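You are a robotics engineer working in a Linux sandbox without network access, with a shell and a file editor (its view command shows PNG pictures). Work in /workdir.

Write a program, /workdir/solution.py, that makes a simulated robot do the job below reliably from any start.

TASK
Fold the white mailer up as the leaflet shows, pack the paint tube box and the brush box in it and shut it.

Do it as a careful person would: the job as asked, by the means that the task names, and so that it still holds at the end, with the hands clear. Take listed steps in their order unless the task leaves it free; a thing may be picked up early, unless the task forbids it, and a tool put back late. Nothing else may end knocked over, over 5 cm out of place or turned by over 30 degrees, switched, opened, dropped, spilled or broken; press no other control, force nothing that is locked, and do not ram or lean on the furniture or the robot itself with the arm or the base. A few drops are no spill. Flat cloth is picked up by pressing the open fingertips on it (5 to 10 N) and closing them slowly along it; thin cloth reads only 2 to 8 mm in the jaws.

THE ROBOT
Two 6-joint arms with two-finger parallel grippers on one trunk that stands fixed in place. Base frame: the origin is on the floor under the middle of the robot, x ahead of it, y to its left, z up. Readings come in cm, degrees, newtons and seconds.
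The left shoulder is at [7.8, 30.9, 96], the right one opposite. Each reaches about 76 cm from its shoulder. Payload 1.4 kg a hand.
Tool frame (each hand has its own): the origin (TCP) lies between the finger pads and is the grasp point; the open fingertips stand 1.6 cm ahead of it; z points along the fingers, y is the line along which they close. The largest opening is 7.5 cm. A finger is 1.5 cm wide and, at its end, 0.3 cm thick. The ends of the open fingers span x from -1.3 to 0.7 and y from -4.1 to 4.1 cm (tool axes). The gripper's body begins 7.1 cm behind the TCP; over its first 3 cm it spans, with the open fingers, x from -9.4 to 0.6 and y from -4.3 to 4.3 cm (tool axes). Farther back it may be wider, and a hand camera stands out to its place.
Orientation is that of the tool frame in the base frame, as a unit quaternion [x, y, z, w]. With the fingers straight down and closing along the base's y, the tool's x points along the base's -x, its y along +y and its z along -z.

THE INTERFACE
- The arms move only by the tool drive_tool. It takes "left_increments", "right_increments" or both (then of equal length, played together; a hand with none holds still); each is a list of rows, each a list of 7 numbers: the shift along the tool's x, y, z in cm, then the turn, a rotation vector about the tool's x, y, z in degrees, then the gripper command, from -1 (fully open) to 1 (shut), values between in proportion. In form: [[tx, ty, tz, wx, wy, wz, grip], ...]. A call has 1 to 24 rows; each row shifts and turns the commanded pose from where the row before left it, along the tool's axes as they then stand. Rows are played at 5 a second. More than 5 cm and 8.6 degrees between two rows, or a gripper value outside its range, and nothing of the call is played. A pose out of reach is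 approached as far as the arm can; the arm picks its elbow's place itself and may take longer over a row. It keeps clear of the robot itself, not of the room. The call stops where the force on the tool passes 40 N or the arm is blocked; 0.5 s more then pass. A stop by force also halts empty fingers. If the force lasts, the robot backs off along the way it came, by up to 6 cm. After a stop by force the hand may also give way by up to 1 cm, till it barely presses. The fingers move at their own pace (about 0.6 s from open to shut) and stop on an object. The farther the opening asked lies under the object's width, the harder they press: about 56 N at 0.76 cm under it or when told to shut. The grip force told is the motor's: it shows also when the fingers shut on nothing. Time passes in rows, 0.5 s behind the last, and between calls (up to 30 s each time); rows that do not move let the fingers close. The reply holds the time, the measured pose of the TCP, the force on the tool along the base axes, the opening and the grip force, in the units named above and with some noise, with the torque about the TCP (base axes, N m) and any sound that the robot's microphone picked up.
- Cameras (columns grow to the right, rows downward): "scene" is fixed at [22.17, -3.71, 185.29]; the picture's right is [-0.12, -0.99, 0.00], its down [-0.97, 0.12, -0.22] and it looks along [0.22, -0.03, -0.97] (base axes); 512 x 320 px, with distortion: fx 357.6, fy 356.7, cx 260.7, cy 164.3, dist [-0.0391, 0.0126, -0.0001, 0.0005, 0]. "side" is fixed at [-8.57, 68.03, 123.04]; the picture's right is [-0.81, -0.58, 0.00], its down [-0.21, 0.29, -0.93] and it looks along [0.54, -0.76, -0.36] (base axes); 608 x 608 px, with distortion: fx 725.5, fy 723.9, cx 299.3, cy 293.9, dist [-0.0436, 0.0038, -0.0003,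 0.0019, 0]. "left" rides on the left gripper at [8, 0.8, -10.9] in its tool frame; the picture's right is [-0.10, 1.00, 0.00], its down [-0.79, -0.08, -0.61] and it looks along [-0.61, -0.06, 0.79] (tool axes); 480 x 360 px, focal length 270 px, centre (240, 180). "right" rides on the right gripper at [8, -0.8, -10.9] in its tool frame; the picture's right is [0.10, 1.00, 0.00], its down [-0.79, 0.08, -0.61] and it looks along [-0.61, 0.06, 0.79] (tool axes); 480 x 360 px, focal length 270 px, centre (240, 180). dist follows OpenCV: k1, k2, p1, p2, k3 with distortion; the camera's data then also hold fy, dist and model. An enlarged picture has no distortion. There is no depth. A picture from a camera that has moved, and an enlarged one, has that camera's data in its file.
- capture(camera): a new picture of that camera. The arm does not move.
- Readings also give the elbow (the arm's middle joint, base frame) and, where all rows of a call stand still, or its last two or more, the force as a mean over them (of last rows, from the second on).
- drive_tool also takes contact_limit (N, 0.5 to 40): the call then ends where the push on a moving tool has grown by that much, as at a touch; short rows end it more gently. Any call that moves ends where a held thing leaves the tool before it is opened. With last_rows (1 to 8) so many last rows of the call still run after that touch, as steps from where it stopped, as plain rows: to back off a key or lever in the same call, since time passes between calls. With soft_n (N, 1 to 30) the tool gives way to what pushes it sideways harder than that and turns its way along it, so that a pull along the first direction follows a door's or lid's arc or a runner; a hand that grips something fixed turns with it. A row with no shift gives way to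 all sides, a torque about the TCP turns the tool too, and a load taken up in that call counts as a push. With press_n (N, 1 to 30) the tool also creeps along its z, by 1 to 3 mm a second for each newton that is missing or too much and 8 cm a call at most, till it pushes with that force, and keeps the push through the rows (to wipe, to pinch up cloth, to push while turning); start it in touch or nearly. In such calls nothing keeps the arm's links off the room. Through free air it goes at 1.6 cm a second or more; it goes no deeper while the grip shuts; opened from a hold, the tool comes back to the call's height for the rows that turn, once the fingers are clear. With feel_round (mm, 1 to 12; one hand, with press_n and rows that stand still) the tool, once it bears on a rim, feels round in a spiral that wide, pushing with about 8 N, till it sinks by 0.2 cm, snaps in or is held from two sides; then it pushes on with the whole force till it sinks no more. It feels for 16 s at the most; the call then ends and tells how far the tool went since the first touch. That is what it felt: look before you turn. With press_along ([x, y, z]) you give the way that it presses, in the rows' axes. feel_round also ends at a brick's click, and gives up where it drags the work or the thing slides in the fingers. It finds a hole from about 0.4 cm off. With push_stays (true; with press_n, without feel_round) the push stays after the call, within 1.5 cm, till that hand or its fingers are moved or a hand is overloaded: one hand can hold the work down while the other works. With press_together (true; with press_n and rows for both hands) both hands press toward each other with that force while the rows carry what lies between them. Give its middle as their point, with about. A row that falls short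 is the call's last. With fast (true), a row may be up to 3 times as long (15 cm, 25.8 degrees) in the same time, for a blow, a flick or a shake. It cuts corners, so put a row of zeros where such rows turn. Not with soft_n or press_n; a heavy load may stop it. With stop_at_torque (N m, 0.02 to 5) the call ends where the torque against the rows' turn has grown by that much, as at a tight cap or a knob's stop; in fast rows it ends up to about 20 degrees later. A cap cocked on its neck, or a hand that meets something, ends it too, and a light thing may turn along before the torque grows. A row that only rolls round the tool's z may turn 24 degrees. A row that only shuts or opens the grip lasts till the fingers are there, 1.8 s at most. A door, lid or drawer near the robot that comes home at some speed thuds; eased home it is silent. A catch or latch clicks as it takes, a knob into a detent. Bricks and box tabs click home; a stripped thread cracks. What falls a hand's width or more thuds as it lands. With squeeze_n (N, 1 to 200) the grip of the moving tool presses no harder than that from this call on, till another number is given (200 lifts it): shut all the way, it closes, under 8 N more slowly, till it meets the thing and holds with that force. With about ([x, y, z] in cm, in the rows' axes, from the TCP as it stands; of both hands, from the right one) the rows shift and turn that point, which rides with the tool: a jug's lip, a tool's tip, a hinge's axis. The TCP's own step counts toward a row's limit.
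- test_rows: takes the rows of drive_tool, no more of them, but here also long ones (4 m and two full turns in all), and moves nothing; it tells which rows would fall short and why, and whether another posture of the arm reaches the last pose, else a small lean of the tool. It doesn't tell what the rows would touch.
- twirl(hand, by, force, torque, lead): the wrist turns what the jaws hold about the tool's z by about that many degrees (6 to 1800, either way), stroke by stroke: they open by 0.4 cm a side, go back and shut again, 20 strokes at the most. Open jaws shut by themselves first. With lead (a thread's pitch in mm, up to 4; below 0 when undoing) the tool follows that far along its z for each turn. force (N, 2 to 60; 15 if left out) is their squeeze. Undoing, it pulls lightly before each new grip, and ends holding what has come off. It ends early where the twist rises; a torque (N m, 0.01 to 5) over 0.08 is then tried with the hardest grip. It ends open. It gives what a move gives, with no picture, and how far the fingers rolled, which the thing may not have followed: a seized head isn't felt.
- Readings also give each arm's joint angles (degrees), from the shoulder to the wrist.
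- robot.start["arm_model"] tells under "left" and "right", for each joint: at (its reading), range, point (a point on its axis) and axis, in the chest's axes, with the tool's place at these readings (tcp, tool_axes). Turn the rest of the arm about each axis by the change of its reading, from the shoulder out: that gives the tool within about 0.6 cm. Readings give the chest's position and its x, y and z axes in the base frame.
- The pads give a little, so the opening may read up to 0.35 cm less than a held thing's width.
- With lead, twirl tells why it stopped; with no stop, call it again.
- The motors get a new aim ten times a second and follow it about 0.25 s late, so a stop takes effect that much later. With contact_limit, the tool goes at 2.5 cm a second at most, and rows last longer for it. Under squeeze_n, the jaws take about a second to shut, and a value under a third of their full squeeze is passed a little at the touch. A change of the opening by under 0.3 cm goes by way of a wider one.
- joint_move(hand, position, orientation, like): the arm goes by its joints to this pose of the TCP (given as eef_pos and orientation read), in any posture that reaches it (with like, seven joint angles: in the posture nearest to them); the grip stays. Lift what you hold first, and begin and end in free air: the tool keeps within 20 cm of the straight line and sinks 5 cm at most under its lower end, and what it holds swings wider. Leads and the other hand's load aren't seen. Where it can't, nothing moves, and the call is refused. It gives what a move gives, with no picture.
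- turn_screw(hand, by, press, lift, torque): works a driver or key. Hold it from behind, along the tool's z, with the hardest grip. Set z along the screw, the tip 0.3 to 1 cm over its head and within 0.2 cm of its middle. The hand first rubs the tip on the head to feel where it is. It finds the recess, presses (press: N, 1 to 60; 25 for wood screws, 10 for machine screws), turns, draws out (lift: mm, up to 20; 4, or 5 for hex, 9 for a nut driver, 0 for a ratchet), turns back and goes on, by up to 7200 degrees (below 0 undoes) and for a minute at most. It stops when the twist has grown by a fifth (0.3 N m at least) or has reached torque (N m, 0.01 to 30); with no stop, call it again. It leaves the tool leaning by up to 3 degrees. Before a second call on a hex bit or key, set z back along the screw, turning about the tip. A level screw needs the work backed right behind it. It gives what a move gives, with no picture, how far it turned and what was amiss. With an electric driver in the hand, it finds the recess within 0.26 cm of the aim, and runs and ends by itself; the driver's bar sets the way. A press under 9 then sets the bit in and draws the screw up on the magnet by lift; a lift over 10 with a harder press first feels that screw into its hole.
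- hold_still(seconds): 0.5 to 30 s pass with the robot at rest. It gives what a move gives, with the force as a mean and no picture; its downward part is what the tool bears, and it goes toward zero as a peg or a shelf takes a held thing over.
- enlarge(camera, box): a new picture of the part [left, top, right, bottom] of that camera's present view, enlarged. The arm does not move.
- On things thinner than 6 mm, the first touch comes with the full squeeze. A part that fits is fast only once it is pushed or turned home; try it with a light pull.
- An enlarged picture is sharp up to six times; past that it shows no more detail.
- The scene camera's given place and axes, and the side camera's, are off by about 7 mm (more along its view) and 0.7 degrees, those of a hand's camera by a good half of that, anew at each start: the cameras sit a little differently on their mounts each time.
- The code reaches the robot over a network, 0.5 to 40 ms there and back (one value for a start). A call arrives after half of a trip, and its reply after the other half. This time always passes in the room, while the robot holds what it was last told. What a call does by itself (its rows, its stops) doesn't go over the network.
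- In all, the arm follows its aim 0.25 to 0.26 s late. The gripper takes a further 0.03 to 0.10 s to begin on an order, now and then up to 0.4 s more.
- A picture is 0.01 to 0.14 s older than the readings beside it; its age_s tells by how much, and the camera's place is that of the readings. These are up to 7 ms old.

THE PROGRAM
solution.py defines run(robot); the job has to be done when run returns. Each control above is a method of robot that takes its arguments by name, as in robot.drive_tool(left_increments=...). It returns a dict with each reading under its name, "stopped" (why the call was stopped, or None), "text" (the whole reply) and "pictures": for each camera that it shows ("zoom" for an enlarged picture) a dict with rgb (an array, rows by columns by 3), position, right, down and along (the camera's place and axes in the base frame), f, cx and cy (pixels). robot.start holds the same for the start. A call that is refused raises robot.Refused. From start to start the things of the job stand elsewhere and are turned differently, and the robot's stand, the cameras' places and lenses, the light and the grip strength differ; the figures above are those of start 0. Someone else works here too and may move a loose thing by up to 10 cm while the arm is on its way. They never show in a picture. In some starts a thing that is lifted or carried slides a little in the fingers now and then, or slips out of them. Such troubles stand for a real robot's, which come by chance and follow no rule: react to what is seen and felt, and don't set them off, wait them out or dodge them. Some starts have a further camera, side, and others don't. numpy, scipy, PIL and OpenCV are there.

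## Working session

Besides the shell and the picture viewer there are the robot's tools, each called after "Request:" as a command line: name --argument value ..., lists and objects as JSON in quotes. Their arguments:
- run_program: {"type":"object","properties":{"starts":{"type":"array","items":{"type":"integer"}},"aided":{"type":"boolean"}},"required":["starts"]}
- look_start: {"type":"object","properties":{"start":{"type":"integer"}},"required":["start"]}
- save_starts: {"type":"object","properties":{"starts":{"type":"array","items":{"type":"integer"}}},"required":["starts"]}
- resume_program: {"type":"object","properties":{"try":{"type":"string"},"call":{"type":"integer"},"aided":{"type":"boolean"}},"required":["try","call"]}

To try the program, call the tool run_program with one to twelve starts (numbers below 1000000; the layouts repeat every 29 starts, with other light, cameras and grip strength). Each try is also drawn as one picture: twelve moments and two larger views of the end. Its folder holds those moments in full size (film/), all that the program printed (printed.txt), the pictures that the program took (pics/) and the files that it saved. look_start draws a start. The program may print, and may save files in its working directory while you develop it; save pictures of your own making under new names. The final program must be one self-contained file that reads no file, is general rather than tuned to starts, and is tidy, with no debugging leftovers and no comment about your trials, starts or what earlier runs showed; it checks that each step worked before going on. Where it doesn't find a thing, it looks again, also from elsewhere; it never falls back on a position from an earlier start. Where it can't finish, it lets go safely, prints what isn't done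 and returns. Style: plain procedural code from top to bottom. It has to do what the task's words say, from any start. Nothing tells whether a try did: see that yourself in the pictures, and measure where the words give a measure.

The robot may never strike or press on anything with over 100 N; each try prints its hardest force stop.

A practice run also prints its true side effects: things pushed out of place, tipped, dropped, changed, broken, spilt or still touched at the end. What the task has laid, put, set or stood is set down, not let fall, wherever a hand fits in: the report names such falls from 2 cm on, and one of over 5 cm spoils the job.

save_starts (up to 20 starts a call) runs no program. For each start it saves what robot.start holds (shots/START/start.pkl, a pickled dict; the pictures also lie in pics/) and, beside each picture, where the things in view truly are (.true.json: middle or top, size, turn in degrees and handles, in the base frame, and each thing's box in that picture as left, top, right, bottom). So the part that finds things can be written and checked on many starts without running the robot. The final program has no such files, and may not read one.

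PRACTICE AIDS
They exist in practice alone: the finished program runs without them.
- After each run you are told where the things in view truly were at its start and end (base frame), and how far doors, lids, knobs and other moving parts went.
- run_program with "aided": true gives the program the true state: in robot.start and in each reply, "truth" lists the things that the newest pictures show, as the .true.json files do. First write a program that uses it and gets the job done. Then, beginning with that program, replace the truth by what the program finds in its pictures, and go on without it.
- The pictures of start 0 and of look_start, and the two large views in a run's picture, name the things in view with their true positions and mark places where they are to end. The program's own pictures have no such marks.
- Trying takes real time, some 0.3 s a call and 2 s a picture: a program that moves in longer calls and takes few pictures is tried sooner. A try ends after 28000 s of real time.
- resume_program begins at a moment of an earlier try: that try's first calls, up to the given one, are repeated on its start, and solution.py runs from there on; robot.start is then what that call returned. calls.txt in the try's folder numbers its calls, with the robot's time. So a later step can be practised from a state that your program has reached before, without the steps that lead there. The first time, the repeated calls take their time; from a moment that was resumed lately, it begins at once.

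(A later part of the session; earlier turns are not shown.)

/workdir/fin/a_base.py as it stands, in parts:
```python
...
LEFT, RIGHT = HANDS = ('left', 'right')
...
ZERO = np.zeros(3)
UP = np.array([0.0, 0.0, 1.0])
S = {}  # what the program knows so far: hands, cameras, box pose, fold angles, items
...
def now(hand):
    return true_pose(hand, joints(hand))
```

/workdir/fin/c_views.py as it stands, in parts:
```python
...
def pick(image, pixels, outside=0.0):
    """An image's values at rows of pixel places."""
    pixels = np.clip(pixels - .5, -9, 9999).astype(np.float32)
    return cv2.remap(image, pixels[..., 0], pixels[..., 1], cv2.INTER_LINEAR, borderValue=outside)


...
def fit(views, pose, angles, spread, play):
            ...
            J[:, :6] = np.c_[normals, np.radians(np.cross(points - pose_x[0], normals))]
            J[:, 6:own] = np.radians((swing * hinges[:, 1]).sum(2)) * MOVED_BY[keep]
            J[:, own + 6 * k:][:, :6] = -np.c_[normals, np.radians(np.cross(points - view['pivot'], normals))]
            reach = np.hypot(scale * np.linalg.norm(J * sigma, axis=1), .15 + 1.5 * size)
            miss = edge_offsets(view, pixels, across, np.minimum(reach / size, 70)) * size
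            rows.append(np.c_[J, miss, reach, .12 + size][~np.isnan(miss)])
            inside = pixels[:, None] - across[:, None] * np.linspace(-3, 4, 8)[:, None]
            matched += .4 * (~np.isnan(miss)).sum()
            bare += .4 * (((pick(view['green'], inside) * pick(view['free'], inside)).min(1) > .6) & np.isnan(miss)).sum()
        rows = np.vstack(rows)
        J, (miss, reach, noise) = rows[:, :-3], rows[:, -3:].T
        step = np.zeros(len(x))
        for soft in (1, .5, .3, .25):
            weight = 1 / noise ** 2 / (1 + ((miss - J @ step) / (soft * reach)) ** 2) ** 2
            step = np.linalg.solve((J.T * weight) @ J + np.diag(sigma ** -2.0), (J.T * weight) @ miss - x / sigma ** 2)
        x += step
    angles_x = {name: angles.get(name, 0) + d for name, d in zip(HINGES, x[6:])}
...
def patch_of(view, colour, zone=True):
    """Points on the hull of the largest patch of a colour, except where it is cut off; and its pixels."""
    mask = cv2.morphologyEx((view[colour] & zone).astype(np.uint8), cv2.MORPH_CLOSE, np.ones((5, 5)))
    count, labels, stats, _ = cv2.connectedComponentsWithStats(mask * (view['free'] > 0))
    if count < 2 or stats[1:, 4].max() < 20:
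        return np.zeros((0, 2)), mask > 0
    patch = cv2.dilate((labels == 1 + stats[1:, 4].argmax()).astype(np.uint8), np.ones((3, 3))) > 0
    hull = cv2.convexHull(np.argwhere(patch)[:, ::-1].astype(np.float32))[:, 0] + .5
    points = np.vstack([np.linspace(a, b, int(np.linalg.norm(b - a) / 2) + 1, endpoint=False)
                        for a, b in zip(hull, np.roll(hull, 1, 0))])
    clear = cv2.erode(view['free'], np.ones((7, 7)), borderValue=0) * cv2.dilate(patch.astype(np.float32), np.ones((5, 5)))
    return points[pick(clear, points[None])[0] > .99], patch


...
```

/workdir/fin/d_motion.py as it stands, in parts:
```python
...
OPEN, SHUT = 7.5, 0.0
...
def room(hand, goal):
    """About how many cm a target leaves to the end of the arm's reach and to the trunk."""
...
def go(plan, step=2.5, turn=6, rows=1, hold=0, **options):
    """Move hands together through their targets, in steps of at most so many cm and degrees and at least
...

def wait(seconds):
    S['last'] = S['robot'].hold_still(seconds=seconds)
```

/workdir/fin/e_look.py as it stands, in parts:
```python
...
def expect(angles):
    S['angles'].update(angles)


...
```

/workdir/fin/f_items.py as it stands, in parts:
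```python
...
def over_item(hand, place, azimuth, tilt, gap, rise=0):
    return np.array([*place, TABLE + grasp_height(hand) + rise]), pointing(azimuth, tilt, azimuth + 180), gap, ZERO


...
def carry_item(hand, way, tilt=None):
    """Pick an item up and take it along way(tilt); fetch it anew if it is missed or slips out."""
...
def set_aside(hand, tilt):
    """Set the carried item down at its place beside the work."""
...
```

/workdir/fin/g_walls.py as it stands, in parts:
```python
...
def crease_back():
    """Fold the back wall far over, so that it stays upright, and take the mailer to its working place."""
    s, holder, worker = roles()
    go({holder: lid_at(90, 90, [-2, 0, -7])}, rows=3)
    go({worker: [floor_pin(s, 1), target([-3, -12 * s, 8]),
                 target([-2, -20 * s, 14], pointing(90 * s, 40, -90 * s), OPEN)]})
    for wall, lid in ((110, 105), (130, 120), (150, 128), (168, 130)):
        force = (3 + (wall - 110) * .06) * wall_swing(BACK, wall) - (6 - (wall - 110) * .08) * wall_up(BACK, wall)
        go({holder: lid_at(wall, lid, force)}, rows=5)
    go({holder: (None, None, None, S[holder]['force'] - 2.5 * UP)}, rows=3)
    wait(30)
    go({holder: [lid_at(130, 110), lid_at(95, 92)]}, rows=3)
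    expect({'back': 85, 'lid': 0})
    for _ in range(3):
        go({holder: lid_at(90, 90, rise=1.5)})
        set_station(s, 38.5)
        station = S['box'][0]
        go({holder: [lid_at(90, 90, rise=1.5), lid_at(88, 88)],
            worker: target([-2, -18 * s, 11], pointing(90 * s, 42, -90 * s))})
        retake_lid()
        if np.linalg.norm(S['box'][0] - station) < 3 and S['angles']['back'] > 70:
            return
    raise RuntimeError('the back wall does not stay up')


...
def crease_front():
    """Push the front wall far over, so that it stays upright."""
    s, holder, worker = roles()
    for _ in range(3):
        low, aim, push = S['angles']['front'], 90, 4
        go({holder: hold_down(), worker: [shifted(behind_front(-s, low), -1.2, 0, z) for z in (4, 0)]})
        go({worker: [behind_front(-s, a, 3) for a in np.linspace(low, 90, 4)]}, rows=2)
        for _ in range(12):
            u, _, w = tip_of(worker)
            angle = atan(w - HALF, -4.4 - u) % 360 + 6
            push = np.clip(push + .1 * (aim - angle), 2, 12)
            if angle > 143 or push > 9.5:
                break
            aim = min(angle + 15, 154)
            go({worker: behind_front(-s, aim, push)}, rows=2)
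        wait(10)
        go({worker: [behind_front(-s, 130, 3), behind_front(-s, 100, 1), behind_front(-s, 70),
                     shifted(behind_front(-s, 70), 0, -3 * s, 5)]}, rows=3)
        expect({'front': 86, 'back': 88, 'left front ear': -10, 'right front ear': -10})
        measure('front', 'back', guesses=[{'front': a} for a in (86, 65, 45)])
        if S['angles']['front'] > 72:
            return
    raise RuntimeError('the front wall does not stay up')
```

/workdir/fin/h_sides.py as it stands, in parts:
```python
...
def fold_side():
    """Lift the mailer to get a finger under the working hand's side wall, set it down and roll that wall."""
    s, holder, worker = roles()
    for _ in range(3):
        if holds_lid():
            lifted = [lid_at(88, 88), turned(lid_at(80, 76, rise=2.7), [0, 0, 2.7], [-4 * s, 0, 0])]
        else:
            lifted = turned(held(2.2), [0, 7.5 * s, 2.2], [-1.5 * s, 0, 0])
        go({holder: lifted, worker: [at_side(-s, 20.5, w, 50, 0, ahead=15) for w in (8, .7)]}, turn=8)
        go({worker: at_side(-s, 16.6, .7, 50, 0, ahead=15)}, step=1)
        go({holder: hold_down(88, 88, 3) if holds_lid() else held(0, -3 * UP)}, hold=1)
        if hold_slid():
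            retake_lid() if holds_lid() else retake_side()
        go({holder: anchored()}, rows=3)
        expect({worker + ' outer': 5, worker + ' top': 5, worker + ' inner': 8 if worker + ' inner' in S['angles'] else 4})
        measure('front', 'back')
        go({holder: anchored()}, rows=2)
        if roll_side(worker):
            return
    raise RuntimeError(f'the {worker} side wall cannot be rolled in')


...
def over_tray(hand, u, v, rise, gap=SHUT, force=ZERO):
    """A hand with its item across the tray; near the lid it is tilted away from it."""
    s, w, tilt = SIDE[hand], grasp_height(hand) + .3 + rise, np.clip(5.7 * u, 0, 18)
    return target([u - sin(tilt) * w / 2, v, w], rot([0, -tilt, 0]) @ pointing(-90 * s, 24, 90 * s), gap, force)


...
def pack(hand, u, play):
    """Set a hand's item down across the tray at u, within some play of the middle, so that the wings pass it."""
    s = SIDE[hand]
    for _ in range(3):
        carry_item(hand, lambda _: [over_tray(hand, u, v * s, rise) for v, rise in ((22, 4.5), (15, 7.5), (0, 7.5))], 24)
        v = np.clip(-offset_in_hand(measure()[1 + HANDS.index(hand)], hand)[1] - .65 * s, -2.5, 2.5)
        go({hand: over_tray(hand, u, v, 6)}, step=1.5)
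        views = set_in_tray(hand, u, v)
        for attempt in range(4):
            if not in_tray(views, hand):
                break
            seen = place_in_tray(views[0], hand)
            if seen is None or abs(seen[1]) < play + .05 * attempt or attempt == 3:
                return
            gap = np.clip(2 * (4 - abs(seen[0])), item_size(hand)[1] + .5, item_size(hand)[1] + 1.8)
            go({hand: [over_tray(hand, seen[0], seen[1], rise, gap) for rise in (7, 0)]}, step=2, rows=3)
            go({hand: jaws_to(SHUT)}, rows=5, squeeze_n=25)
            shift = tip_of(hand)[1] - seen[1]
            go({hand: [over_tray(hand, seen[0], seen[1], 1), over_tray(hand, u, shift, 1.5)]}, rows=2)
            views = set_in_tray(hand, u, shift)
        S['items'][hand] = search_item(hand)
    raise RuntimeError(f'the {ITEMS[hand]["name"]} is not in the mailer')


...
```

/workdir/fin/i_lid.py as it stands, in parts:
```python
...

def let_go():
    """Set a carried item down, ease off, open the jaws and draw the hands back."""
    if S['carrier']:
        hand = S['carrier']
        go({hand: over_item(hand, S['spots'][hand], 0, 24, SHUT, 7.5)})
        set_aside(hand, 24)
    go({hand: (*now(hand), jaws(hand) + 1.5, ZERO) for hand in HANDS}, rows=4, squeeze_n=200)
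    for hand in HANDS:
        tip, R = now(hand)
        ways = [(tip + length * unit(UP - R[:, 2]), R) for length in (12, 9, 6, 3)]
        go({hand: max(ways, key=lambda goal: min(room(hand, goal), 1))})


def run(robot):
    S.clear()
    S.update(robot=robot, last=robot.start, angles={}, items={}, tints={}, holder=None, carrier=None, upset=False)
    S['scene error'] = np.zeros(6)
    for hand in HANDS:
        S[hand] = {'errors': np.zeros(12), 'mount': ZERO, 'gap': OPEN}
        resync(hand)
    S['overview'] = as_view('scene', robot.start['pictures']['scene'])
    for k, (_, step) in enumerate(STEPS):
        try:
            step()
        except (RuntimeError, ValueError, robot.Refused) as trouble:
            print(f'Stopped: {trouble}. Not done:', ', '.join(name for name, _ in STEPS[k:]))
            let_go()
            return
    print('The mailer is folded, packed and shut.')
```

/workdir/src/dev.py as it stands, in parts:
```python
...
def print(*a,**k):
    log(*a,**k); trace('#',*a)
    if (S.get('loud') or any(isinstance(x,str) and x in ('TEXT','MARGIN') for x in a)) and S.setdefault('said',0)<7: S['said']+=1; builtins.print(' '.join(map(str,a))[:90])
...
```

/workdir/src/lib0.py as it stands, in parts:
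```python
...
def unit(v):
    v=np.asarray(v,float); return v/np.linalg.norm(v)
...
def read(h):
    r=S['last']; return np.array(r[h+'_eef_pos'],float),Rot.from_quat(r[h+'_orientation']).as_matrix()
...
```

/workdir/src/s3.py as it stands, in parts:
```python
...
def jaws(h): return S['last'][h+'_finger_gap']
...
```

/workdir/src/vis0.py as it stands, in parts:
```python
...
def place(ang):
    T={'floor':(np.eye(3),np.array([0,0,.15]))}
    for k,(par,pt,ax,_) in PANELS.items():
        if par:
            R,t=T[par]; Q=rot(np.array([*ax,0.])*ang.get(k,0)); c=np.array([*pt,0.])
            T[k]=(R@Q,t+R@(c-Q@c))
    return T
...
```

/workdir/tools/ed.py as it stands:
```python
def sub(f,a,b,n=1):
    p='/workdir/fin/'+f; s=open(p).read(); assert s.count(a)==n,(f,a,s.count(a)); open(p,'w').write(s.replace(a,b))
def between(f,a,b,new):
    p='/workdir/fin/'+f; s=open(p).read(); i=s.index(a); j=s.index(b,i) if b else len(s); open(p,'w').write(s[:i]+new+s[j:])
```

```bash
cd /workdir && sed -n 216,224p fin/c_views.py && python3 - <<'E'
exec(open('/workdir/tools/ed.py').read())
sub('c_views.py',"""            bare += .4 * (((pick(view['green'], inside) * pick(view['free'], inside)).min(1) > .6) & np.isnan(miss)).sum()""",
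"""            on_table = (pick(view['green'], inside) * pick(view['free'], inside)).min(1) > .6
            bare += .4 * (on_table & np.isnan(miss)).sum()""")
sub('c_views.py',"""    clear = cv2.erode(view['free'], np.ones((7, 7)), borderValue=0) * cv2.dilate(patch.astype(np.float32), np.ones((5, 5)))""",
"""    clear = cv2.erode(view['free'], np.ones((7, 7)), borderValue=0)
    clear = clear * cv2.dilate(patch.astype(np.float32), np.ones((5, 5)))""")
sub('h_sides.py',"""        expect({worker + ' outer': 5, worker + ' top': 5, worker + ' inner': 8 if worker + ' inner' in S['angles'] else 4})""",
"""        bent_before = worker + ' inner' in S['angles']
        expect({worker + ' outer': 5, worker + ' top': 5, worker + ' inner': 8 if bent_before else 4})""")
sub('h_sides.py',"""        carry_item(hand, lambda _: [over_tray(hand, u, v * s, rise) for v, rise in ((22, 4.5), (15, 7.5), (0, 7.5))], 24)""",
"""        carry_item(hand, lambda _: [over_tray(hand, u, v * s, w) for v, w in ((22, 4.5), (15, 7.5), (0, 7.5))], 24)""")
sub('g_walls.py','''"""Fold the back wall far over, so that it stays upright, and take the mailer to its working place."""''',
'''"""Hold the back wall folded far over till its crease has set, then take the mailer to its working place."""''')
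sub('g_walls.py','''"""Push the front wall far over, so that it stays upright."""''','''"""Hold the front wall pushed far over till its crease has set, so that it springs back to upright."""''')
sub('d_motion.py','''def wait(seconds):
''','''def wait(seconds):
    """Keep still while bent card sets or springs back."""
''')
between('i_lid.py','def let_go():','def run(robot):','''def put_down_item():
    hand = S['carrier']
    if hand:
        go({hand: over_item(hand, S['spots'][hand], 0, 24, SHUT, 7.5)})
        set_aside(hand, 24)


def ease_off():
    go({hand: (*now(hand), jaws(hand) + 2, ZERO) for hand in HANDS}, rows=4, hold=2, squeeze_n=200)


def draw_back(hand):
    tip, R = now(hand)
    ways = [(tip + length * unit(UP - R[:, 2]), R) for length in (12, 9, 6, 3)]
    go({hand: max(ways, key=lambda goal: min(room(hand, goal), 1))})


def let_go():
    """Set a carried item down, open the jaws and draw the hands back, as far as each of these can be done."""
    for action, *arguments in ((put_down_item,), (ease_off,), (draw_back, LEFT), (draw_back, RIGHT)):
        try:
            action(*arguments)
        except (RuntimeError, ValueError, S['robot'].Refused) as trouble:
            print(f'While letting go: {trouble}.')


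''')
E
python3 mk2.py; awk 'length>120{print FILENAME":"FNR": "$0}' fin/[a-i]_*.py; OMP_NUM_THREADS=1 timeout 500 python3 tools/dry2.py 41,-5,-1
```

```text
            reach = np.hypot(scale * np.linalg.norm(J * sigma, axis=1), .15 + 1.5 * size)
            miss = edge_offsets(view, pixels, across, np.minimum(reach / size, 70)) * size
            rows.append(np.c_[J, miss, reach, .12 + size][~np.isnan(miss)])
            inside = pixels[:, None] - across[:, None] * np.linspace(-3, 4, 8)[:, None]
            matched += .4 * (~np.isnan(miss)).sum()
            bare += .4 * (((pick(view['green'], inside) * pick(view['free'], inside)).min(1) > .6) & np.isnan(miss)).sum()
        rows = np.vstack(rows)
        J, (miss, reach, noise) = rows[:, :-3], rows[:, -3:].T
        step = np.zeros(len(x))
(41.0, -5.0, -1.0) first holder r
```

Request:
run_program --starts '[118,122,123,124,127,128,129,130,131,133,134,135]' --aided true

```text
start 118: the program ran to its end; ended at 853 s after 449 calls; force stops 0; side effects: none; picture: runs/078_start118/film.png
truly, at the start (base frame, cm): white mailer middle [48.6, 7.9, 74.1], turned -111.0 degrees; paint tube box middle [59.6, -8.8, 76.0], turned -159.0 degrees; white mailer inside top [48.9, 7.8, 74.3], turned -111.0 degrees; brush box middle [48.8, 35.7, 75.5], turned -42.0 degrees; white mailer right inner wall middle [42.8, -7.3, 74.1], turned to -0.0 degrees (shut 90.0, open 0.0); white mailer right wall top middle [43.8, -4.8, 74.1], turned to -0.0 degrees (shut 90.0, open 0.0)
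truly, at the end (base frame, cm): white mailer middle [41.9, 6.5, 74.1], turned -81.0 degrees; paint tube box middle [40.4, 6.4, 76.3], turned -82.0 degrees; white mailer inside top [42.3, 6.6, 74.3], turned -81.0 degrees; brush box middle [43.7, 6.9, 75.8], turned -84.0 degrees; white mailer right lid wing middle [42.8, -0.6, 80.2], turned to 92.5 degrees (shut 90.0, open 0.0); white mailer right wall top middle [43.1, -1.4, 79.1], turned to 78.5 degrees (shut 90.0, open 0.0); white mailer tuck flap middle [37.4, 5.8, 83.5], turned to 53.6 degrees (shut 90.0, open 0.0); white mailer left lid wing middle [40.6, 13.5, 80.2], turned to 92.2 degrees (shut 90.0, open 0.0); white mailer left wall top middle [40.6, 14.4, 79.1], turned to 84.9 degrees (shut 90.0, open 0.0); white mailer right outer wall middle [43.2, -1.7, 76.6], turned to 89.6 degrees (shut 90.0, open 0.0); white mailer right inner wall middle [43.1, -1.0, 76.8], turned to 100.5 degrees (shut 90.0, open 0.0); white mailer lid middle [42.7, 6.6, 81.6], turned to 51.8 degrees (shut 90.0, open 0.0); white mailer right front ear middle [40.7, -1.8, 76.4], turned to 89.4 degrees (shut 90.0, open 0.0); white mailer right back ear middle [45.6, -1.0, 76.4], turned to 89.4 degrees (shut 90.0, open 0.0); white mailer left outer wall middle [40.6, 14.8, 76.6], turned to 89.4 degrees (shut 90.0, open 0.0); white mailer left inner wall middle [40.7, 14.1, 76.7], turned to 94.2 degrees (shut 90.0, open 0.0)
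truly, parts that move: white mailer right inner wall turns from 90 (shut) to 0 (open) degrees: -0 at the start, -0 to 110.5 on the way, 100.5 at the end; white mailer right wall top turns from 90 (shut) to 0 (open) degrees: -0 at the start, -0 to 89.5 on the way, 78.5 at the end; white mailer left front ear turns from 90 (shut) to 0 (open) degrees: -0 at the start, -3 to 172 on the way, 89.6 at the end; white mailer front wall turns from 90 (shut) to 0 (open) degrees: 0 at the start, 0 to 136.9 on the way, 91.6 at the end; white mailer right front ear turns from 90 (shut) to 0 (open) degrees: -0 at the start, -1.2 to 172 on the way, 89.4 at the end; white mailer left outer wall turns from 90 (shut) to 0 (open) degrees: -0 at the start, -0 to 90.5 on the way, 89.4 at the end; white mailer left wall top turns from 90 (shut) to 0 (open) degrees: -0 at the start, -0 to 89.7 on the way, 84.9 at the end; white mailer left inner wall turns from 90 (shut) to 0 (open) degrees: 0 at the start, 0 to 112.8 on the way, 94.2 at the end
Stopped: the lid does not stay shut. Not done: shut the lid

start 122: the program ran to its end; ended at 537 s after 347 calls; force stops 0; side effects: none; picture: runs/078_start122/film.png
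truly, at the start (base frame, cm): white mailer middle [45.8, -4.6, 74.1], turned -67.0 degrees; paint tube box middle [63.4, -13.4, 76.0], turned -169.0 degrees; white mailer inside top [46.1, -4.4, 74.3], turned -67.0 degrees; brush box middle [42.8, 20.2, 75.5], turned -27.0 degrees; measuring jug middle [67.0, 70.0, 98.2], turned 100.0 degrees; white mailer right front ear middle [43.5, -16.3, 74.1], turned to -0.0 degrees (shut 90.0, open 0.0); sponge middle [55.0, 86.0, 92.6]; white mailer right inner wall middle [52.2, -19.5, 74.1], turned to 0.0 degrees (shut 90.0, open 0.0); white mailer right wall top middle [51.1, -17.0, 74.1], turned to -0.0 degrees (shut 90.0, open 0.0); top sink unit drawer middle [59.7, 83.1, 78.7], slid to 0.0 (shut 0.0, open 47.5)
truly, at the end (base frame, cm): white mailer middle [40.8, 6.2, 74.1], turned -93.0 degrees; paint tube box middle [39.7, 6.2, 76.3], turned -94.0 degrees; white mailer inside top [41.2, 6.2, 74.3], turned -93.0 degrees; brush box middle [42.6, 6.4, 75.8], turned -94.0 degrees; white mailer right wall top middle [40.3, -1.8, 79.1], turned to 82.6 degrees (shut 90.0, open 0.0); white mailer left wall top middle [41.2, 14.2, 79.1], turned to 86.5 degrees (shut 90.0, open 0.0); white mailer right outer wall middle [40.3, -2.1, 76.6], turned to 89.5 degrees (shut 90.0, open 0.0); white mailer right lid wing middle [40.5, -0.9, 77.1], turned to 92.9 degrees (shut 90.0, open 0.0); white mailer right inner wall middle [40.3, -1.4, 76.8], turned to 96.5 degrees (shut 90.0, open 0.0); white mailer right front ear middle [37.8, -1.6, 76.4], turned to 89.3 degrees (shut 90.0, open 0.0); white mailer left outer wall middle [41.3, 14.6, 76.6], turned to 89.4 degrees (shut 90.0, open 0.0); white mailer left lid wing middle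 [41.4, 13.3, 77.1], turned to 92.8 degrees (shut 90.0, open 0.0); white mailer left inner wall middle [41.2, 13.8, 76.7], turned to 92.7 degrees (shut 90.0, open 0.0); white mailer left back ear middle [43.8, 14.1, 76.4], turned to 89.3 degrees (shut 90.0, open 0.0); white mailer right back ear middle [42.8, -1.9, 76.4], turned to 89.3 degrees (shut 90.0, open 0.0); white mailer left front ear middle [38.7, 14.4, 76.4], turned to 89.3 degrees (shut 90.0, open 0.0)
truly, parts that move: white mailer right front ear turns from 90 (shut) to 0 (open) degrees: -0 at the start, -25.3 to 172 on the way, 89.3 at the end; white mailer right inner wall turns from 90 (shut) to 0 (open) degrees: 0 at the start, 0 to 114.8 on the way, 96.5 at the end; white mailer right wall top turns from 90 (shut) to 0 (open) degrees: -0 at the start, -0 to 96.4 on the way, 82.6 at the end; top sink unit drawer slides from 0 (shut) to 475 (open) mm: 0 at the start, 0 to 0 on the way, 0 at the end; white mailer left inner wall turns from 90 (shut) to 0 (open) degrees: -0 at the start, -0 to 111.8 on the way, 92.7 at the end; white mailer front wall turns from 90 (shut) to 0 (open) degrees: 0 at the start, 0 to 147.4 on the way, 90 at the end; white mailer left wall top turns from 90 (shut) to 0 (open) degrees: -0 at the start, -0 to 89.1 on the way, 86.5 at the end; white mailer left outer wall turns from 90 (shut) to 0 (open) degrees: -0 at the start, -1 to 90.6 on the way, 89.4 at the end
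The mailer is folded, packed and shut.

start 123: the program ran to its end; ended at 552 s after 353 calls; force stops 0; side effects: none; picture: runs/078_start123/film.png
truly, at the start (base frame, cm): white mailer middle [28.4, 5.0, 74.1], turned -108.0 degrees; paint tube box middle [43.0, -14.7, 76.0], turned -134.0 degrees; white mailer inside top [28.8, 4.9, 74.3], turned -108.0 degrees; brush box middle [42.1, 26.5, 75.5], turned -48.0 degrees; white mailer left inner wall middle [33.5, 20.5, 74.1], turned to -0.0 degrees (shut 90.0, open 0.0); white mailer left wall top middle [32.7, 17.9, 74.1], turned to -0.0 degrees (shut 90.0, open 0.0); white mailer right back ear middle [31.7, -6.5, 74.1], turned to 0.0 degrees (shut 90.0, open 0.0); white mailer left outer wall middle [31.8, 15.2, 74.1], turned to -0.0 degrees (shut 90.0, open 0.0); white mailer right lid wing middle [38.5, -7.7, 74.1], turned to 0.0 degrees (shut 90.0, open 0.0); white mailer right wall top middle [24.1, -7.9, 74.1], turned to -0.0 degrees (shut 90.0, open 0.0); white mailer left back ear middle [37.8, 12.2, 74.1], turned to 0.0 degrees (shut 90.0, open 0.0); white mailer right inner wall middle [23.3, -10.5, 74.1], turned to 0.0 degrees (shut 90.0, open 0.0); white mailer right outer wall middle [25.0, -5.3, 74.1], turned to -0.0 degrees (shut 90.0, open 0.0); white mailer left front ear middle [25.1, 16.4, 74.1], turned to -0.0 degrees (shut 90.0, open 0.0); white mailer back wall middle [34.9, 2.8, 74.1], turned to -0.0 degrees (shut 90.0, open 0.0); white mailer left lid wing middle [44.1, 9.2, 74.1], turned to 0.0 degrees (shut 90.0, open 0.0)
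truly, at the end (base frame, cm): white mailer middle [41.5, 7.1, 74.1], turned -91.0 degrees; paint tube box middle [40.1, 6.8, 76.3], turned -93.0 degrees; white mailer inside top [41.9, 7.0, 74.3], turned -91.0 degrees; brush box middle [42.9, 7.1, 75.8], turned -92.0 degrees; white mailer left wall top middle [41.7, 15.1, 79.1], turned to 89.7 degrees (shut 90.0, open 0.0); white mailer right wall top middle [41.3, -1.0, 79.1], turned to 82.6 degrees (shut 90.0, open 0.0); white mailer left outer wall middle [41.7, 15.4, 76.6], turned to 89.4 degrees (shut 90.0, open 0.0); white mailer left lid wing middle [41.8, 14.1, 77.1], turned to 93.3 degrees (shut 90.0, open 0.0); white mailer left inner wall middle [41.7, 14.7, 76.7], turned to 89.5 degrees (shut 90.0, open 0.0); white mailer right outer wall middle [41.3, -1.3, 76.6], turned to 89.4 degrees (shut 90.0, open 0.0); white mailer left front ear middle [39.1, 15.1, 76.5], turned to 89.3 degrees (shut 90.0, open 0.0); white mailer right lid wing middle [41.4, -0.1, 77.1], turned to 91.7 degrees (shut 90.0, open 0.0); white mailer right inner wall middle [41.3, -0.6, 76.8], turned to 96.5 degrees (shut 90.0, open 0.0); white mailer left back ear middle [44.2, 15.0, 76.4], turned to 89.3 degrees (shut 90.0, open 0.0); white mailer right back ear middle [43.8, -1.0, 76.4], turned to 89.3 degrees (shut 90.0, open 0.0); white mailer lid middle [41.5, 7.1, 78.8], turned to 92.1 degrees (shut 90.0, open 0.0)
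truly, parts that move: white mailer left inner wall turns from 90 (shut) to 0 (open) degrees: -0 at the start, -0 to 111.1 on the way, 89.5 at the end; white mailer left wall top turns from 90 (shut) to 0 (open) degrees: -0 at the start, -0 to 95.7 on the way, 89.7 at the end; white mailer right back ear turns from 90 (shut) to 0 (open) degrees: 0 at the start, -12.2 to 172 on the way, 89.3 at the end; white mailer left outer wall turns from 90 (shut) to 0 (open) degrees: -0 at the start, -1.7 to 90.6 on the way, 89.4 at the end; white mailer right lid wing turns from 90 (shut) to 0 (open) degrees: 0 at the start, -1.1 to 172 on the way, 91.7 at the end; white mailer right wall top turns from 90 (shut) to 0 (open) degrees: -0 at the start, -0 to 95.4 on the way, 82.6 at the end; white mailer left back ear turns from 90 (shut) to 0 (open) degrees: 0 at the start, -12.2 to 172 on the way, 89.3 at the end; white mailer right inner wall turns from 90 (shut) to 0 (open) degrees: 0 at the start, 0 to 113.8 on the way, 96.5 at the end
9 calibrate:9 TEXT ["right hand out of reach, approached as far as the arm can: row 9 (row
The mailer is folded, packed and shut.

start 124: the program ran to its end; ended at 555 s after 358 calls; force stops 0; side effects: none; picture: runs/078_start124/film.png
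truly, at the start (base frame, cm): white mailer middle [31.9, -2.1, 74.1], turned -110.0 degrees; paint tube box middle [48.9, -19.6, 76.0], turned -148.0 degrees; white mailer inside top [32.2, -2.2, 74.3], turned -110.0 degrees; brush box middle [49.1, 18.2, 75.5], turned -14.0 degrees; measuring jug middle [62.0, 65.0, 98.2], turned 100.0 degrees; top sink unit drawer middle [54.7, 78.1, 78.7], slid to 0.0 (shut 0.0, open 47.5); white mailer right inner wall middle [26.4, -17.4, 74.1], turned to 0.0 degrees (shut 90.0, open 0.0); white mailer right wall top middle [27.3, -14.9, 74.1], turned to -0.0 degrees (shut 90.0, open 0.0); white mailer left inner wall middle [37.3, 13.3, 74.1], turned to -0.0 degrees (shut 90.0, open 0.0); white mailer right lid wing middle [41.7, -15.0, 74.1], turned to 0.0 degrees (shut 90.0, open 0.0); white mailer right back ear middle [34.9, -13.6, 74.1], turned to 0.0 degrees (shut 90.0, open 0.0)
truly, at the end (base frame, cm): white mailer middle [40.8, 6.7, 74.1], turned -93.0 degrees; paint tube box middle [39.3, 6.3, 76.3], turned -93.0 degrees; white mailer inside top [41.2, 6.7, 74.3], turned -93.0 degrees; brush box middle [42.6, 6.5, 74.9], turned -94.0 degrees; white mailer left wall top middle [41.2, 14.8, 79.0], turned to 91.6 degrees (shut 90.0, open 0.0); white mailer right wall top middle [40.4, -1.3, 79.1], turned to 83.7 degrees (shut 90.0, open 0.0); white mailer left outer wall middle [41.2, 15.1, 76.6], turned to 89.4 degrees (shut 90.0, open 0.0); white mailer left lid wing middle [41.3, 13.8, 77.1], turned to 93.2 degrees (shut 90.0, open 0.0); white mailer right outer wall middle [40.4, -1.6, 76.6], turned to 89.4 degrees (shut 90.0, open 0.0); white mailer left inner wall middle [41.2, 14.4, 76.7], turned to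 87.5 degrees (shut 90.0, open 0.0); white mailer right lid wing middle [40.6, -0.3, 77.1], turned to 93.5 degrees (shut 90.0, open 0.0); white mailer right inner wall middle [40.4, -0.9, 76.8], turned to 95.4 degrees (shut 90.0, open 0.0); white mailer left back ear middle [43.7, 14.6, 76.4], turned to 89.3 degrees (shut 90.0, open 0.0); white mailer left front ear middle [38.6, 14.9, 76.5], turned to 89.4 degrees (shut 90.0, open 0.0); white mailer right back ear middle [42.9, -1.4, 76.4], turned to 89.3 degrees (shut 90.0, open 0.0); white mailer lid middle [40.9, 6.7, 78.8], turned to 92.1 degrees (shut 90.0, open 0.0)
truly, parts that move: top sink unit drawer slides from 0 (shut) to 475 (open) mm: 0 at the start, 0 to 0 on the way, 0 at the end; white mailer right inner wall turns from 90 (shut) to 0 (open) degrees: 0 at the start, 0 to 112.8 on the way, 95.4 at the end; white mailer right wall top turns from 90 (shut) to 0 (open) degrees: -0 at the start, -0 to 97.1 on the way, 83.7 at the end; white mailer left inner wall turns from 90 (shut) to 0 (open) degrees: -0 at the start, -0 to 111.5 on the way, 87.5 at the end; white mailer right lid wing turns from 90 (shut) to 0 (open) degrees: 0 at the start, -0.7 to 172 on the way, 93.5 at the end; white mailer right back ear turns from 90 (shut) to 0 (open) degrees: 0 at the start, -10.8 to 172 on the way, 89.3 at the end; white mailer right outer wall turns from 90 (shut) to 0 (open) degrees: -0 at the start, -0 to 90.4 on the way, 89.4 at the end; white mailer left front ear turns from 90 (shut) to 0 (open) degrees: -0 at the start, -1.1 to 172 on the way, 89.4 at the end
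The mailer is folded, packed and shut.

start 127: the program ran to its end; ended at 591 s after 365 calls; force stops 0; side effects: none; picture: runs/078_start127/film.png
truly, at the start (base frame, cm): white mailer middle [40.1, 12.0, 74.1], turned -112.0 degrees; paint tube box middle [55.3, -7.1, 76.0], turned -143.0 degrees; white mailer inside top [40.5, 11.9, 74.3], turned -112.0 degrees; brush box middle [61.0, 30.0, 75.5], turned -63.0 degrees; white mailer left front ear middle [37.5, 23.6, 74.1], turned to -0.0 degrees (shut 90.0, open 0.0); white mailer left inner wall middle [46.2, 27.1, 74.1], turned to -0.0 degrees (shut 90.0, open 0.0); white mailer right inner wall middle [34.0, -3.1, 74.1], turned to 0.0 degrees (shut 90.0, open 0.0); white mailer left wall top middle [45.1, 24.6, 74.1], turned to -0.0 degrees (shut 90.0, open 0.0); white mailer left outer wall middle [44.1, 22.0, 74.1], turned to -0.0 degrees (shut 90.0, open 0.0)
truly, at the end (base frame, cm): white mailer middle [39.8, 6.2, 74.1], turned -93.0 degrees; paint tube box middle [38.9, 6.7, 76.3], turned -94.0 degrees; white mailer inside top [40.2, 6.2, 74.3], turned -93.0 degrees; brush box middle [41.7, 6.0, 74.9], turned -95.0 degrees; white mailer right wall top middle [39.3, -1.8, 79.1], turned to 86.4 degrees (shut 90.0, open 0.0); white mailer left wall top middle [40.3, 14.2, 79.1], turned to 82.1 degrees (shut 90.0, open 0.0); white mailer right outer wall middle [39.3, -2.2, 76.6], turned to 89.4 degrees (shut 90.0, open 0.0); white mailer right lid wing middle [39.5, -0.9, 77.1], turned to 93.6 degrees (shut 90.0, open 0.0); white mailer right inner wall middle [39.4, -1.4, 76.7], turned to 92.7 degrees (shut 90.0, open 0.0); white mailer right front ear middle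 [36.8, -1.7, 76.5], turned to 89.3 degrees (shut 90.0, open 0.0); white mailer left outer wall middle [40.3, 14.5, 76.6], turned to 89.5 degrees (shut 90.0, open 0.0); white mailer left lid wing middle [40.3, 13.2, 77.1], turned to 94.1 degrees (shut 90.0, open 0.0); white mailer left inner wall middle [40.3, 13.8, 76.8], turned to 97.0 degrees (shut 90.0, open 0.0); white mailer right back ear middle [41.8, -2.0, 76.4], turned to 89.3 degrees (shut 90.0, open 0.0); white mailer left back ear middle [42.8, 14.0, 76.4], turned to 89.3 degrees (shut 90.0, open 0.0); white mailer left front ear middle [37.7, 14.3, 76.5], turned to 89.3 degrees (shut 90.0, open 0.0)
truly, parts that move: white mailer left front ear turns from 90 (shut) to 0 (open) degrees: -0 at the start, -10 to 172 on the way, 89.3 at the end; white mailer left inner wall turns from 90 (shut) to 0 (open) degrees: -0 at the start, -0 to 111.3 on the way, 97 at the end; white mailer right inner wall turns from 90 (shut) to 0 (open) degrees: 0 at the start, 0 to 115.7 on the way, 92.7 at the end; white mailer left wall top turns from 90 (shut) to 0 (open) degrees: -0 at the start, -0 to 88.3 on the way, 82.1 at the end; white mailer left outer wall turns from 90 (shut) to 0 (open) degrees: -0 at the start, -2.3 to 91 on the way, 89.5 at the end; white mailer front wall turns from 90 (shut) to 0 (open) degrees: 0 at the start, 0 to 141.3 on the way, 88.8 at the end; white mailer right front ear turns from 90 (shut) to 0 (open) degrees: -0 at the start, -10 to 172 on the way, 89.3 at the end; white mailer right outer wall turns from 90 (shut) to 0 (open) degrees: -0 at the start, -0.3 to 90.5 on the way, 89.4 at the end
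The mailer is folded, packed and shut.

start 128: the program ran to its end; ended at 525 s after 329 calls; force stops 0; side effects: none; picture: runs/078_start128/film.png
truly, at the start (base frame, cm): white mailer middle [36.7, 13.3, 74.1], turned -117.0 degrees; paint tube box middle [50.5, -6.3, 76.0], turned -148.0 degrees; white mailer inside top [37.0, 13.1, 74.3], turned -117.0 degrees; brush box middle [52.7, 33.7, 75.5], turned -52.0 degrees; white mailer left front ear middle [35.2, 25.1, 74.1], turned to -0.0 degrees (shut 90.0, open 0.0); white mailer left inner wall middle [44.1, 27.8, 74.1], turned to -0.0 degrees (shut 90.0, open 0.0); white mailer left wall top middle [42.9, 25.4, 74.1], turned to -0.0 degrees (shut 90.0, open 0.0); white mailer left outer wall middle [41.6, 22.9, 74.1], turned to -0.0 degrees (shut 90.0, open 0.0); white mailer front wall middle [30.6, 16.4, 74.1], turned to 0.0 degrees (shut 90.0, open 0.0); white mailer left back ear middle [47.1, 19.0, 74.1], turned to 0.0 degrees (shut 90.0, open 0.0); white mailer back wall middle [42.8, 10.2, 74.1], turned to -0.0 degrees (shut 90.0, open 0.0); white mailer left lid wing middle [52.8, 15.0, 74.1], turned to 0.0 degrees (shut 90.0, open 0.0); white mailer right front ear middle [26.2, 7.6, 74.1], turned to -0.0 degrees (shut 90.0, open 0.0); white mailer right outer wall middle [31.7, 3.7, 74.1], turned to -0.0 degrees (shut 90.0, open 0.0); white mailer lid middle [48.7, 7.1, 74.1], turned to -0.0 degrees (shut 90.0, open 0.0); white mailer right back ear middle [38.1, 1.5, 74.1], turned to 0.0 degrees (shut 90.0, open 0.0)
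truly, at the end (base frame, cm): white mailer middle [39.0, 6.8, 74.1], turned -93.0 degrees; paint tube box middle [37.6, 7.2, 76.3], turned -94.0 degrees; white mailer inside top [39.4, 6.8, 74.3], turned -93.0 degrees; brush box middle [41.1, 6.9, 75.8], turned -94.0 degrees; white mailer right wall top middle [38.6, -1.2, 79.1], turned to 90.2 degrees (shut 90.0, open 0.0); white mailer left wall top middle [39.4, 14.9, 79.1], turned to 86.2 degrees (shut 90.0, open 0.0); white mailer right outer wall middle [38.6, -1.5, 76.6], turned to 89.4 degrees (shut 90.0, open 0.0); white mailer right lid wing middle [38.8, -0.3, 77.1], turned to 93.0 degrees (shut 90.0, open 0.0); white mailer right front ear middle [36.0, -1.0, 76.5], turned to 89.3 degrees (shut 90.0, open 0.0); white mailer left outer wall middle [39.4, 15.2, 76.6], turned to 89.4 degrees (shut 90.0, open 0.0); white mailer right inner wall middle [38.6, -0.8, 76.7], turned to 89.0 degrees (shut 90.0, open 0.0); white mailer left lid wing middle [39.5, 14.0, 77.1], turned to 92.2 degrees (shut 90.0, open 0.0); white mailer left inner wall middle [39.4, 14.5, 76.7], turned to 93.0 degrees (shut 90.0, open 0.0); white mailer left back ear middle [41.9, 14.7, 76.4], turned to 89.3 degrees (shut 90.0, open 0.0); white mailer left front ear middle [36.9, 15.0, 76.5], turned to 89.4 degrees (shut 90.0, open 0.0); white mailer right back ear middle [41.1, -1.3, 76.4], turned to 89.4 degrees (shut 90.0, open 0.0)
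truly, parts that move: white mailer left front ear turns from 90 (shut) to 0 (open) degrees: -0 at the start, -1 to 172 on the way, 89.4 at the end; white mailer left inner wall turns from 90 (shut) to 0 (open) degrees: -0 at the start, -0 to 109.8 on the way, 93 at the end; white mailer left wall top turns from 90 (shut) to 0 (open) degrees: -0 at the start, -0 to 95.6 on the way, 86.2 at the end; white mailer left outer wall turns from 90 (shut) to 0 (open) degrees: -0 at the start, -1.5 to 90.7 on the way, 89.4 at the end; white mailer front wall turns from 90 (shut) to 0 (open) degrees: 0 at the start, 0 to 142.4 on the way, 89.3 at the end; white mailer left back ear turns from 90 (shut) to 0 (open) degrees: 0 at the start, -10 to 172.1 on the way, 89.3 at the end; white mailer back wall turns from 90 (shut) to 0 (open) degrees: -0 at the start, -0 to 141 on the way, 90.9 at the end; white mailer left lid wing turns from 90 (shut) to 0 (open) degrees: 0 at the start, 0 to 172 on the way, 92.2 at the end
The mailer is folded, packed and shut.

start 129: the program ran to its end; ended at 516 s after 326 calls; force stops 0; side effects: none; picture: runs/078_start129/film.png
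truly, at the start (base frame, cm): white mailer middle [43.4, -4.2, 74.1], turned -83.0 degrees; paint tube box middle [49.8, -25.2, 76.0], turned -166.0 degrees; white mailer inside top [43.8, -4.1, 74.3], turned -83.0 degrees; brush box middle [56.5, 20.3, 75.5], turned -8.0 degrees; measuring jug middle [67.0, 65.0, 98.2], turned 100.0 degrees; sponge middle [55.0, 81.0, 92.6]; top sink unit drawer middle [59.7, 78.1, 78.7], slid to 0.0 (shut 0.0, open 47.5); white mailer right inner wall middle [45.5, -20.3, 74.1], turned to 0.0 degrees (shut 90.0, open 0.0); white mailer left inner wall middle [41.4, 12.0, 74.1], turned to -0.0 degrees (shut 90.0, open 0.0); white mailer right wall top middle [45.1, -17.6, 74.1], turned to -0.0 degrees (shut 90.0, open 0.0); white mailer right front ear middle [38.0, -14.8, 74.1], turned to -0.0 degrees (shut 90.0, open 0.0)
truly, at the end (base frame, cm): white mailer middle [40.9, 6.6, 74.1], turned -96.0 degrees; paint tube box middle [39.7, 6.3, 76.3], turned -97.0 degrees; white mailer inside top [41.3, 6.5, 74.3], turned -96.0 degrees; brush box middle [42.7, 6.1, 75.8], turned -97.0 degrees; white mailer right wall top middle [40.1, -1.4, 79.1], turned to 80.3 degrees (shut 90.0, open 0.0); white mailer left wall top middle [41.8, 14.5, 79.0], turned to 90.8 degrees (shut 90.0, open 0.0); white mailer right outer wall middle [40.0, -1.7, 76.6], turned to 89.5 degrees (shut 90.0, open 0.0); white mailer right lid wing middle [40.4, -0.6, 77.1], turned to 90.3 degrees (shut 90.0, open 0.0); white mailer right inner wall middle [40.1, -1.0, 76.8], turned to 98.8 degrees (shut 90.0, open 0.0); white mailer left outer wall middle [41.9, 14.9, 76.6], turned to 89.4 degrees (shut 90.0, open 0.0); white mailer left lid wing middle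 [42.0, 13.6, 77.1], turned to 93.4 degrees (shut 90.0, open 0.0); white mailer right back ear middle [42.6, -1.7, 76.5], turned to 89.3 degrees (shut 90.0, open 0.0); white mailer left inner wall middle [41.8, 14.2, 76.7], turned to 88.4 degrees (shut 90.0, open 0.0); white mailer left front ear middle [39.3, 14.8, 76.4], turned to 89.3 degrees (shut 90.0, open 0.0); white mailer left back ear middle [44.4, 14.2, 76.5], turned to 89.3 degrees (shut 90.0, open 0.0); white mailer lid middle [41.1, 6.5, 78.8], turned to 93.7 degrees (shut 90.0, open 0.0)
truly, parts that move: top sink unit drawer slides from 0 (shut) to 475 (open) mm: 0 at the start, 0 to 0 on the way, 0 at the end; white mailer right inner wall turns from 90 (shut) to 0 (open) degrees: 0 at the start, 0 to 111.8 on the way, 98.8 at the end; white mailer left inner wall turns from 90 (shut) to 0 (open) degrees: -0 at the start, -0 to 114.6 on the way, 88.4 at the end; white mailer right wall top turns from 90 (shut) to 0 (open) degrees: -0 at the start, -0 to 94.8 on the way, 80.3 at the end; white mailer right front ear turns from 90 (shut) to 0 (open) degrees: -0 at the start, -0.8 to 172 on the way, 89.3 at the end; white mailer right outer wall turns from 90 (shut) to 0 (open) degrees: -0 at the start, -1.3 to 90.6 on the way, 89.5 at the end; white mailer left wall top turns from 90 (shut) to 0 (open) degrees: -0 at the start, -0 to 92.6 on the way, 90.8 at the end; white mailer front wall turns from 90 (shut) to 0 (open) degrees: 0 at the start, 0 to 142.7 on the way, 91 at the end
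The mailer is folded, packed and shut.

start 130: the program ran to its end; ended at 523 s after 335 calls; force stops 0; side effects: none; picture: runs/078_start130/film.png
truly, at the start (base frame, cm): white mailer middle [29.6, 8.1, 74.1], turned -100.0 degrees; paint tube box middle [43.0, -16.4, 76.0], turned 178.0 degrees; white mailer inside top [30.0, 8.0, 74.3], turned -100.0 degrees; brush box middle [43.7, 27.4, 75.5], turned -17.0 degrees; white mailer left wall top middle [32.0, 21.5, 74.1], turned to -0.0 degrees (shut 90.0, open 0.0); white mailer left inner wall middle [32.4, 24.2, 74.1], turned to -0.0 degrees (shut 90.0, open 0.0); white mailer left outer wall middle [31.5, 18.7, 74.1], turned to -0.0 degrees (shut 90.0, open 0.0); white mailer left back ear middle [37.9, 16.7, 74.1], turned to 0.0 degrees (shut 90.0, open 0.0); white mailer left front ear middle [24.7, 18.9, 74.1], turned to -0.0 degrees (shut 90.0, open 0.0); white mailer left lid wing middle [44.5, 14.6, 74.1], turned to 0.0 degrees (shut 90.0, open 0.0); white mailer back wall middle [36.4, 6.9, 74.1], turned to -0.0 degrees (shut 90.0, open 0.0); white mailer front wall middle [22.9, 9.3, 74.1], turned to 0.0 degrees (shut 90.0, open 0.0); white mailer lid middle [43.0, 5.8, 74.1], turned to -0.0 degrees (shut 90.0, open 0.0); white mailer tuck flap middle [49.2, 4.7, 74.1], turned to -0.0 degrees (shut 90.0, open 0.0); white mailer right back ear middle [34.5, -2.7, 74.1], turned to 0.0 degrees (shut 90.0, open 0.0); white mailer right outer wall middle [27.8, -2.5, 74.1], turned to -0.0 degrees (shut 90.0, open 0.0)
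truly, at the end (base frame, cm): white mailer middle [39.3, 6.7, 74.1], turned -93.0 degrees; paint tube box middle [37.7, 6.5, 76.3], turned -92.0 degrees; white mailer inside top [39.7, 6.7, 74.3], turned -93.0 degrees; brush box middle [40.9, 6.8, 75.8], turned -95.0 degrees; white mailer right wall top middle [38.9, -1.3, 79.1], turned to 83.3 degrees (shut 90.0, open 0.0); white mailer left wall top middle [39.6, 14.7, 79.1], turned to 80.9 degrees (shut 90.0, open 0.0); white mailer right outer wall middle [38.9, -1.6, 76.6], turned to 89.4 degrees (shut 90.0, open 0.0); white mailer right lid wing middle [39.1, -0.4, 77.1], turned to 93.4 degrees (shut 90.0, open 0.0); white mailer right inner wall middle [38.9, -0.9, 76.8], turned to 95.8 degrees (shut 90.0, open 0.0); white mailer right front ear middle [36.4, -1.2, 76.4], turned to 89.3 degrees (shut 90.0, open 0.0); white mailer left outer wall middle [39.6, 15.1, 76.6], turned to 89.5 degrees (shut 90.0, open 0.0); white mailer left lid wing middle [39.8, 13.8, 77.1], turned to 93.0 degrees (shut 90.0, open 0.0); white mailer left inner wall middle [39.6, 14.4, 76.8], turned to 98.1 degrees (shut 90.0, open 0.0); white mailer left back ear middle [42.1, 14.6, 76.4], turned to 89.3 degrees (shut 90.0, open 0.0); white mailer right back ear middle [41.4, -1.4, 76.4], turned to 89.3 degrees (shut 90.0, open 0.0); white mailer left front ear middle [37.1, 14.8, 76.4], turned to 89.3 degrees (shut 90.0, open 0.0)
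truly, parts that move: white mailer left wall top turns from 90 (shut) to 0 (open) degrees: -0 at the start, -0 to 94.6 on the way, 80.9 at the end; white mailer left inner wall turns from 90 (shut) to 0 (open) degrees: -0 at the start, -0 to 109.6 on the way, 98.1 at the end; white mailer left outer wall turns from 90 (shut) to 0 (open) degrees: -0 at the start, -2.6 to 90.8 on the way, 89.5 at the end; white mailer left back ear turns from 90 (shut) to 0 (open) degrees: 0 at the start, -11.4 to 172 on the way, 89.3 at the end; white mailer left front ear turns from 90 (shut) to 0 (open) degrees: -0 at the start, -1 to 172 on the way, 89.3 at the end; white mailer left lid wing turns from 90 (shut) to 0 (open) degrees: 0 at the start, -0.4 to 172 on the way, 93 at the end; white mailer back wall turns from 90 (shut) to 0 (open) degrees: -0 at the start, -0 to 141.7 on the way, 90.7 at the end; white mailer front wall turns from 90 (shut) to 0 (open) degrees: 0 at the start, 0 to 141.2 on the way, 89.7 at the end
The mailer is folded, packed and shut.

start 131: the program ran to its end; ended at 523 s after 335 calls; force stops 0; side effects: none; picture: runs/078_start131/film.png
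truly, at the start (base frame, cm): white mailer middle [49.0, 3.8, 74.1], turned -89.0 degrees; paint tube box middle [65.3, -13.3, 76.0], turned -121.0 degrees; white mailer inside top [49.4, 3.8, 74.3], turned -89.0 degrees; brush box middle [56.9, 25.9, 75.5], turned -45.0 degrees; white mailer right front ear middle [42.5, -6.1, 74.1], turned to -0.0 degrees (shut 90.0, open 0.0); white mailer right inner wall middle [49.2, -12.5, 74.1], turned to 0.0 degrees (shut 90.0, open 0.0); white mailer right wall top middle [49.2, -9.8, 74.1], turned to -0.0 degrees (shut 90.0, open 0.0); white mailer right outer wall middle [49.2, -7.0, 74.1], turned to -0.0 degrees (shut 90.0, open 0.0); white mailer front wall middle [42.2, 3.7, 74.1], turned to 0.0 degrees (shut 90.0, open 0.0); white mailer right back ear middle [55.8, -6.0, 74.1], turned to 0.0 degrees (shut 90.0, open 0.0); white mailer left front ear middle [42.2, 13.5, 74.1], turned to -0.0 degrees (shut 90.0, open 0.0); white mailer back wall middle [55.9, 3.9, 74.1], turned to -0.0 degrees (shut 90.0, open 0.0); white mailer right lid wing middle [62.7, -5.0, 74.1], turned to 0.0 degrees (shut 90.0, open 0.0); white mailer left outer wall middle [48.9, 14.6, 74.1], turned to -0.0 degrees (shut 90.0, open 0.0); white mailer left wall top middle [48.9, 17.4, 74.1], turned to -0.0 degrees (shut 90.0, open 0.0); white mailer lid middle [62.6, 3.9, 74.1], turned to -0.0 degrees (shut 90.0, open 0.0)
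truly, at the end (base frame, cm): white mailer middle [40.4, 6.1, 74.1], turned -96.0 degrees; paint tube box middle [39.0, 6.2, 76.3], turned -96.0 degrees; white mailer inside top [40.8, 6.1, 74.3], turned -96.0 degrees; brush box middle [42.4, 5.8, 75.8], turned -96.0 degrees; white mailer right wall top middle [39.6, -1.9, 79.1], turned to 84.6 degrees (shut 90.0, open 0.0); white mailer left wall top middle [41.2, 14.1, 79.1], turned to 83.8 degrees (shut 90.0, open 0.0); white mailer right outer wall middle [39.5, -2.2, 76.6], turned to 89.4 degrees (shut 90.0, open 0.0); white mailer right lid wing middle [39.8, -1.0, 77.1], turned to 93.7 degrees (shut 90.0, open 0.0); white mailer right inner wall middle [39.6, -1.5, 76.7], turned to 94.5 degrees (shut 90.0, open 0.0); white mailer right front ear middle [37.0, -1.6, 76.5], turned to 89.3 degrees (shut 90.0, open 0.0); white mailer left outer wall middle [41.2, 14.4, 76.6], turned to 89.4 degrees (shut 90.0, open 0.0); white mailer left lid wing middle [41.2, 13.2, 77.1], turned to 92.9 degrees (shut 90.0, open 0.0); white mailer left inner wall middle [41.1, 13.7, 76.8], turned to 95.3 degrees (shut 90.0, open 0.0); white mailer right back ear middle [42.1, -2.1, 76.4], turned to 89.3 degrees (shut 90.0, open 0.0); white mailer left front ear middle [38.6, 14.3, 76.5], turned to 89.5 degrees (shut 90.0, open 0.0); white mailer left back ear middle [43.7, 13.8, 76.4], turned to 89.3 degrees (shut 90.0, open 0.0)
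truly, parts that move: white mailer right front ear turns from 90 (shut) to 0 (open) degrees: -0 at the start, -16.9 to 172 on the way, 89.3 at the end; white mailer right inner wall turns from 90 (shut) to 0 (open) degrees: 0 at the start, 0 to 113.2 on the way, 94.5 at the end; white mailer right wall top turns from 90 (shut) to 0 (open) degrees: -0 at the start, -0 to 93.7 on the way, 84.6 at the end; white mailer right outer wall turns from 90 (shut) to 0 (open) degrees: -0 at the start, -0 to 90.4 on the way, 89.4 at the end; white mailer front wall turns from 90 (shut) to 0 (open) degrees: 0 at the start, 0 to 144.2 on the way, 89.2 at the end; white mailer right back ear turns from 90 (shut) to 0 (open) degrees: 0 at the start, -1.1 to 172 on the way, 89.3 at the end; white mailer left front ear turns from 90 (shut) to 0 (open) degrees: -0 at the start, -4.9 to 172 on the way, 89.5 at the end; white mailer back wall turns from 90 (shut) to 0 (open) degrees: -0 at the start, -0 to 140.9 on the way, 90.9 at the end
The mailer is folded, packed and shut.

start 133: the program ran to its end; ended at 520 s after 325 calls; force stops 0; side effects: none; picture: runs/078_start133/film.png
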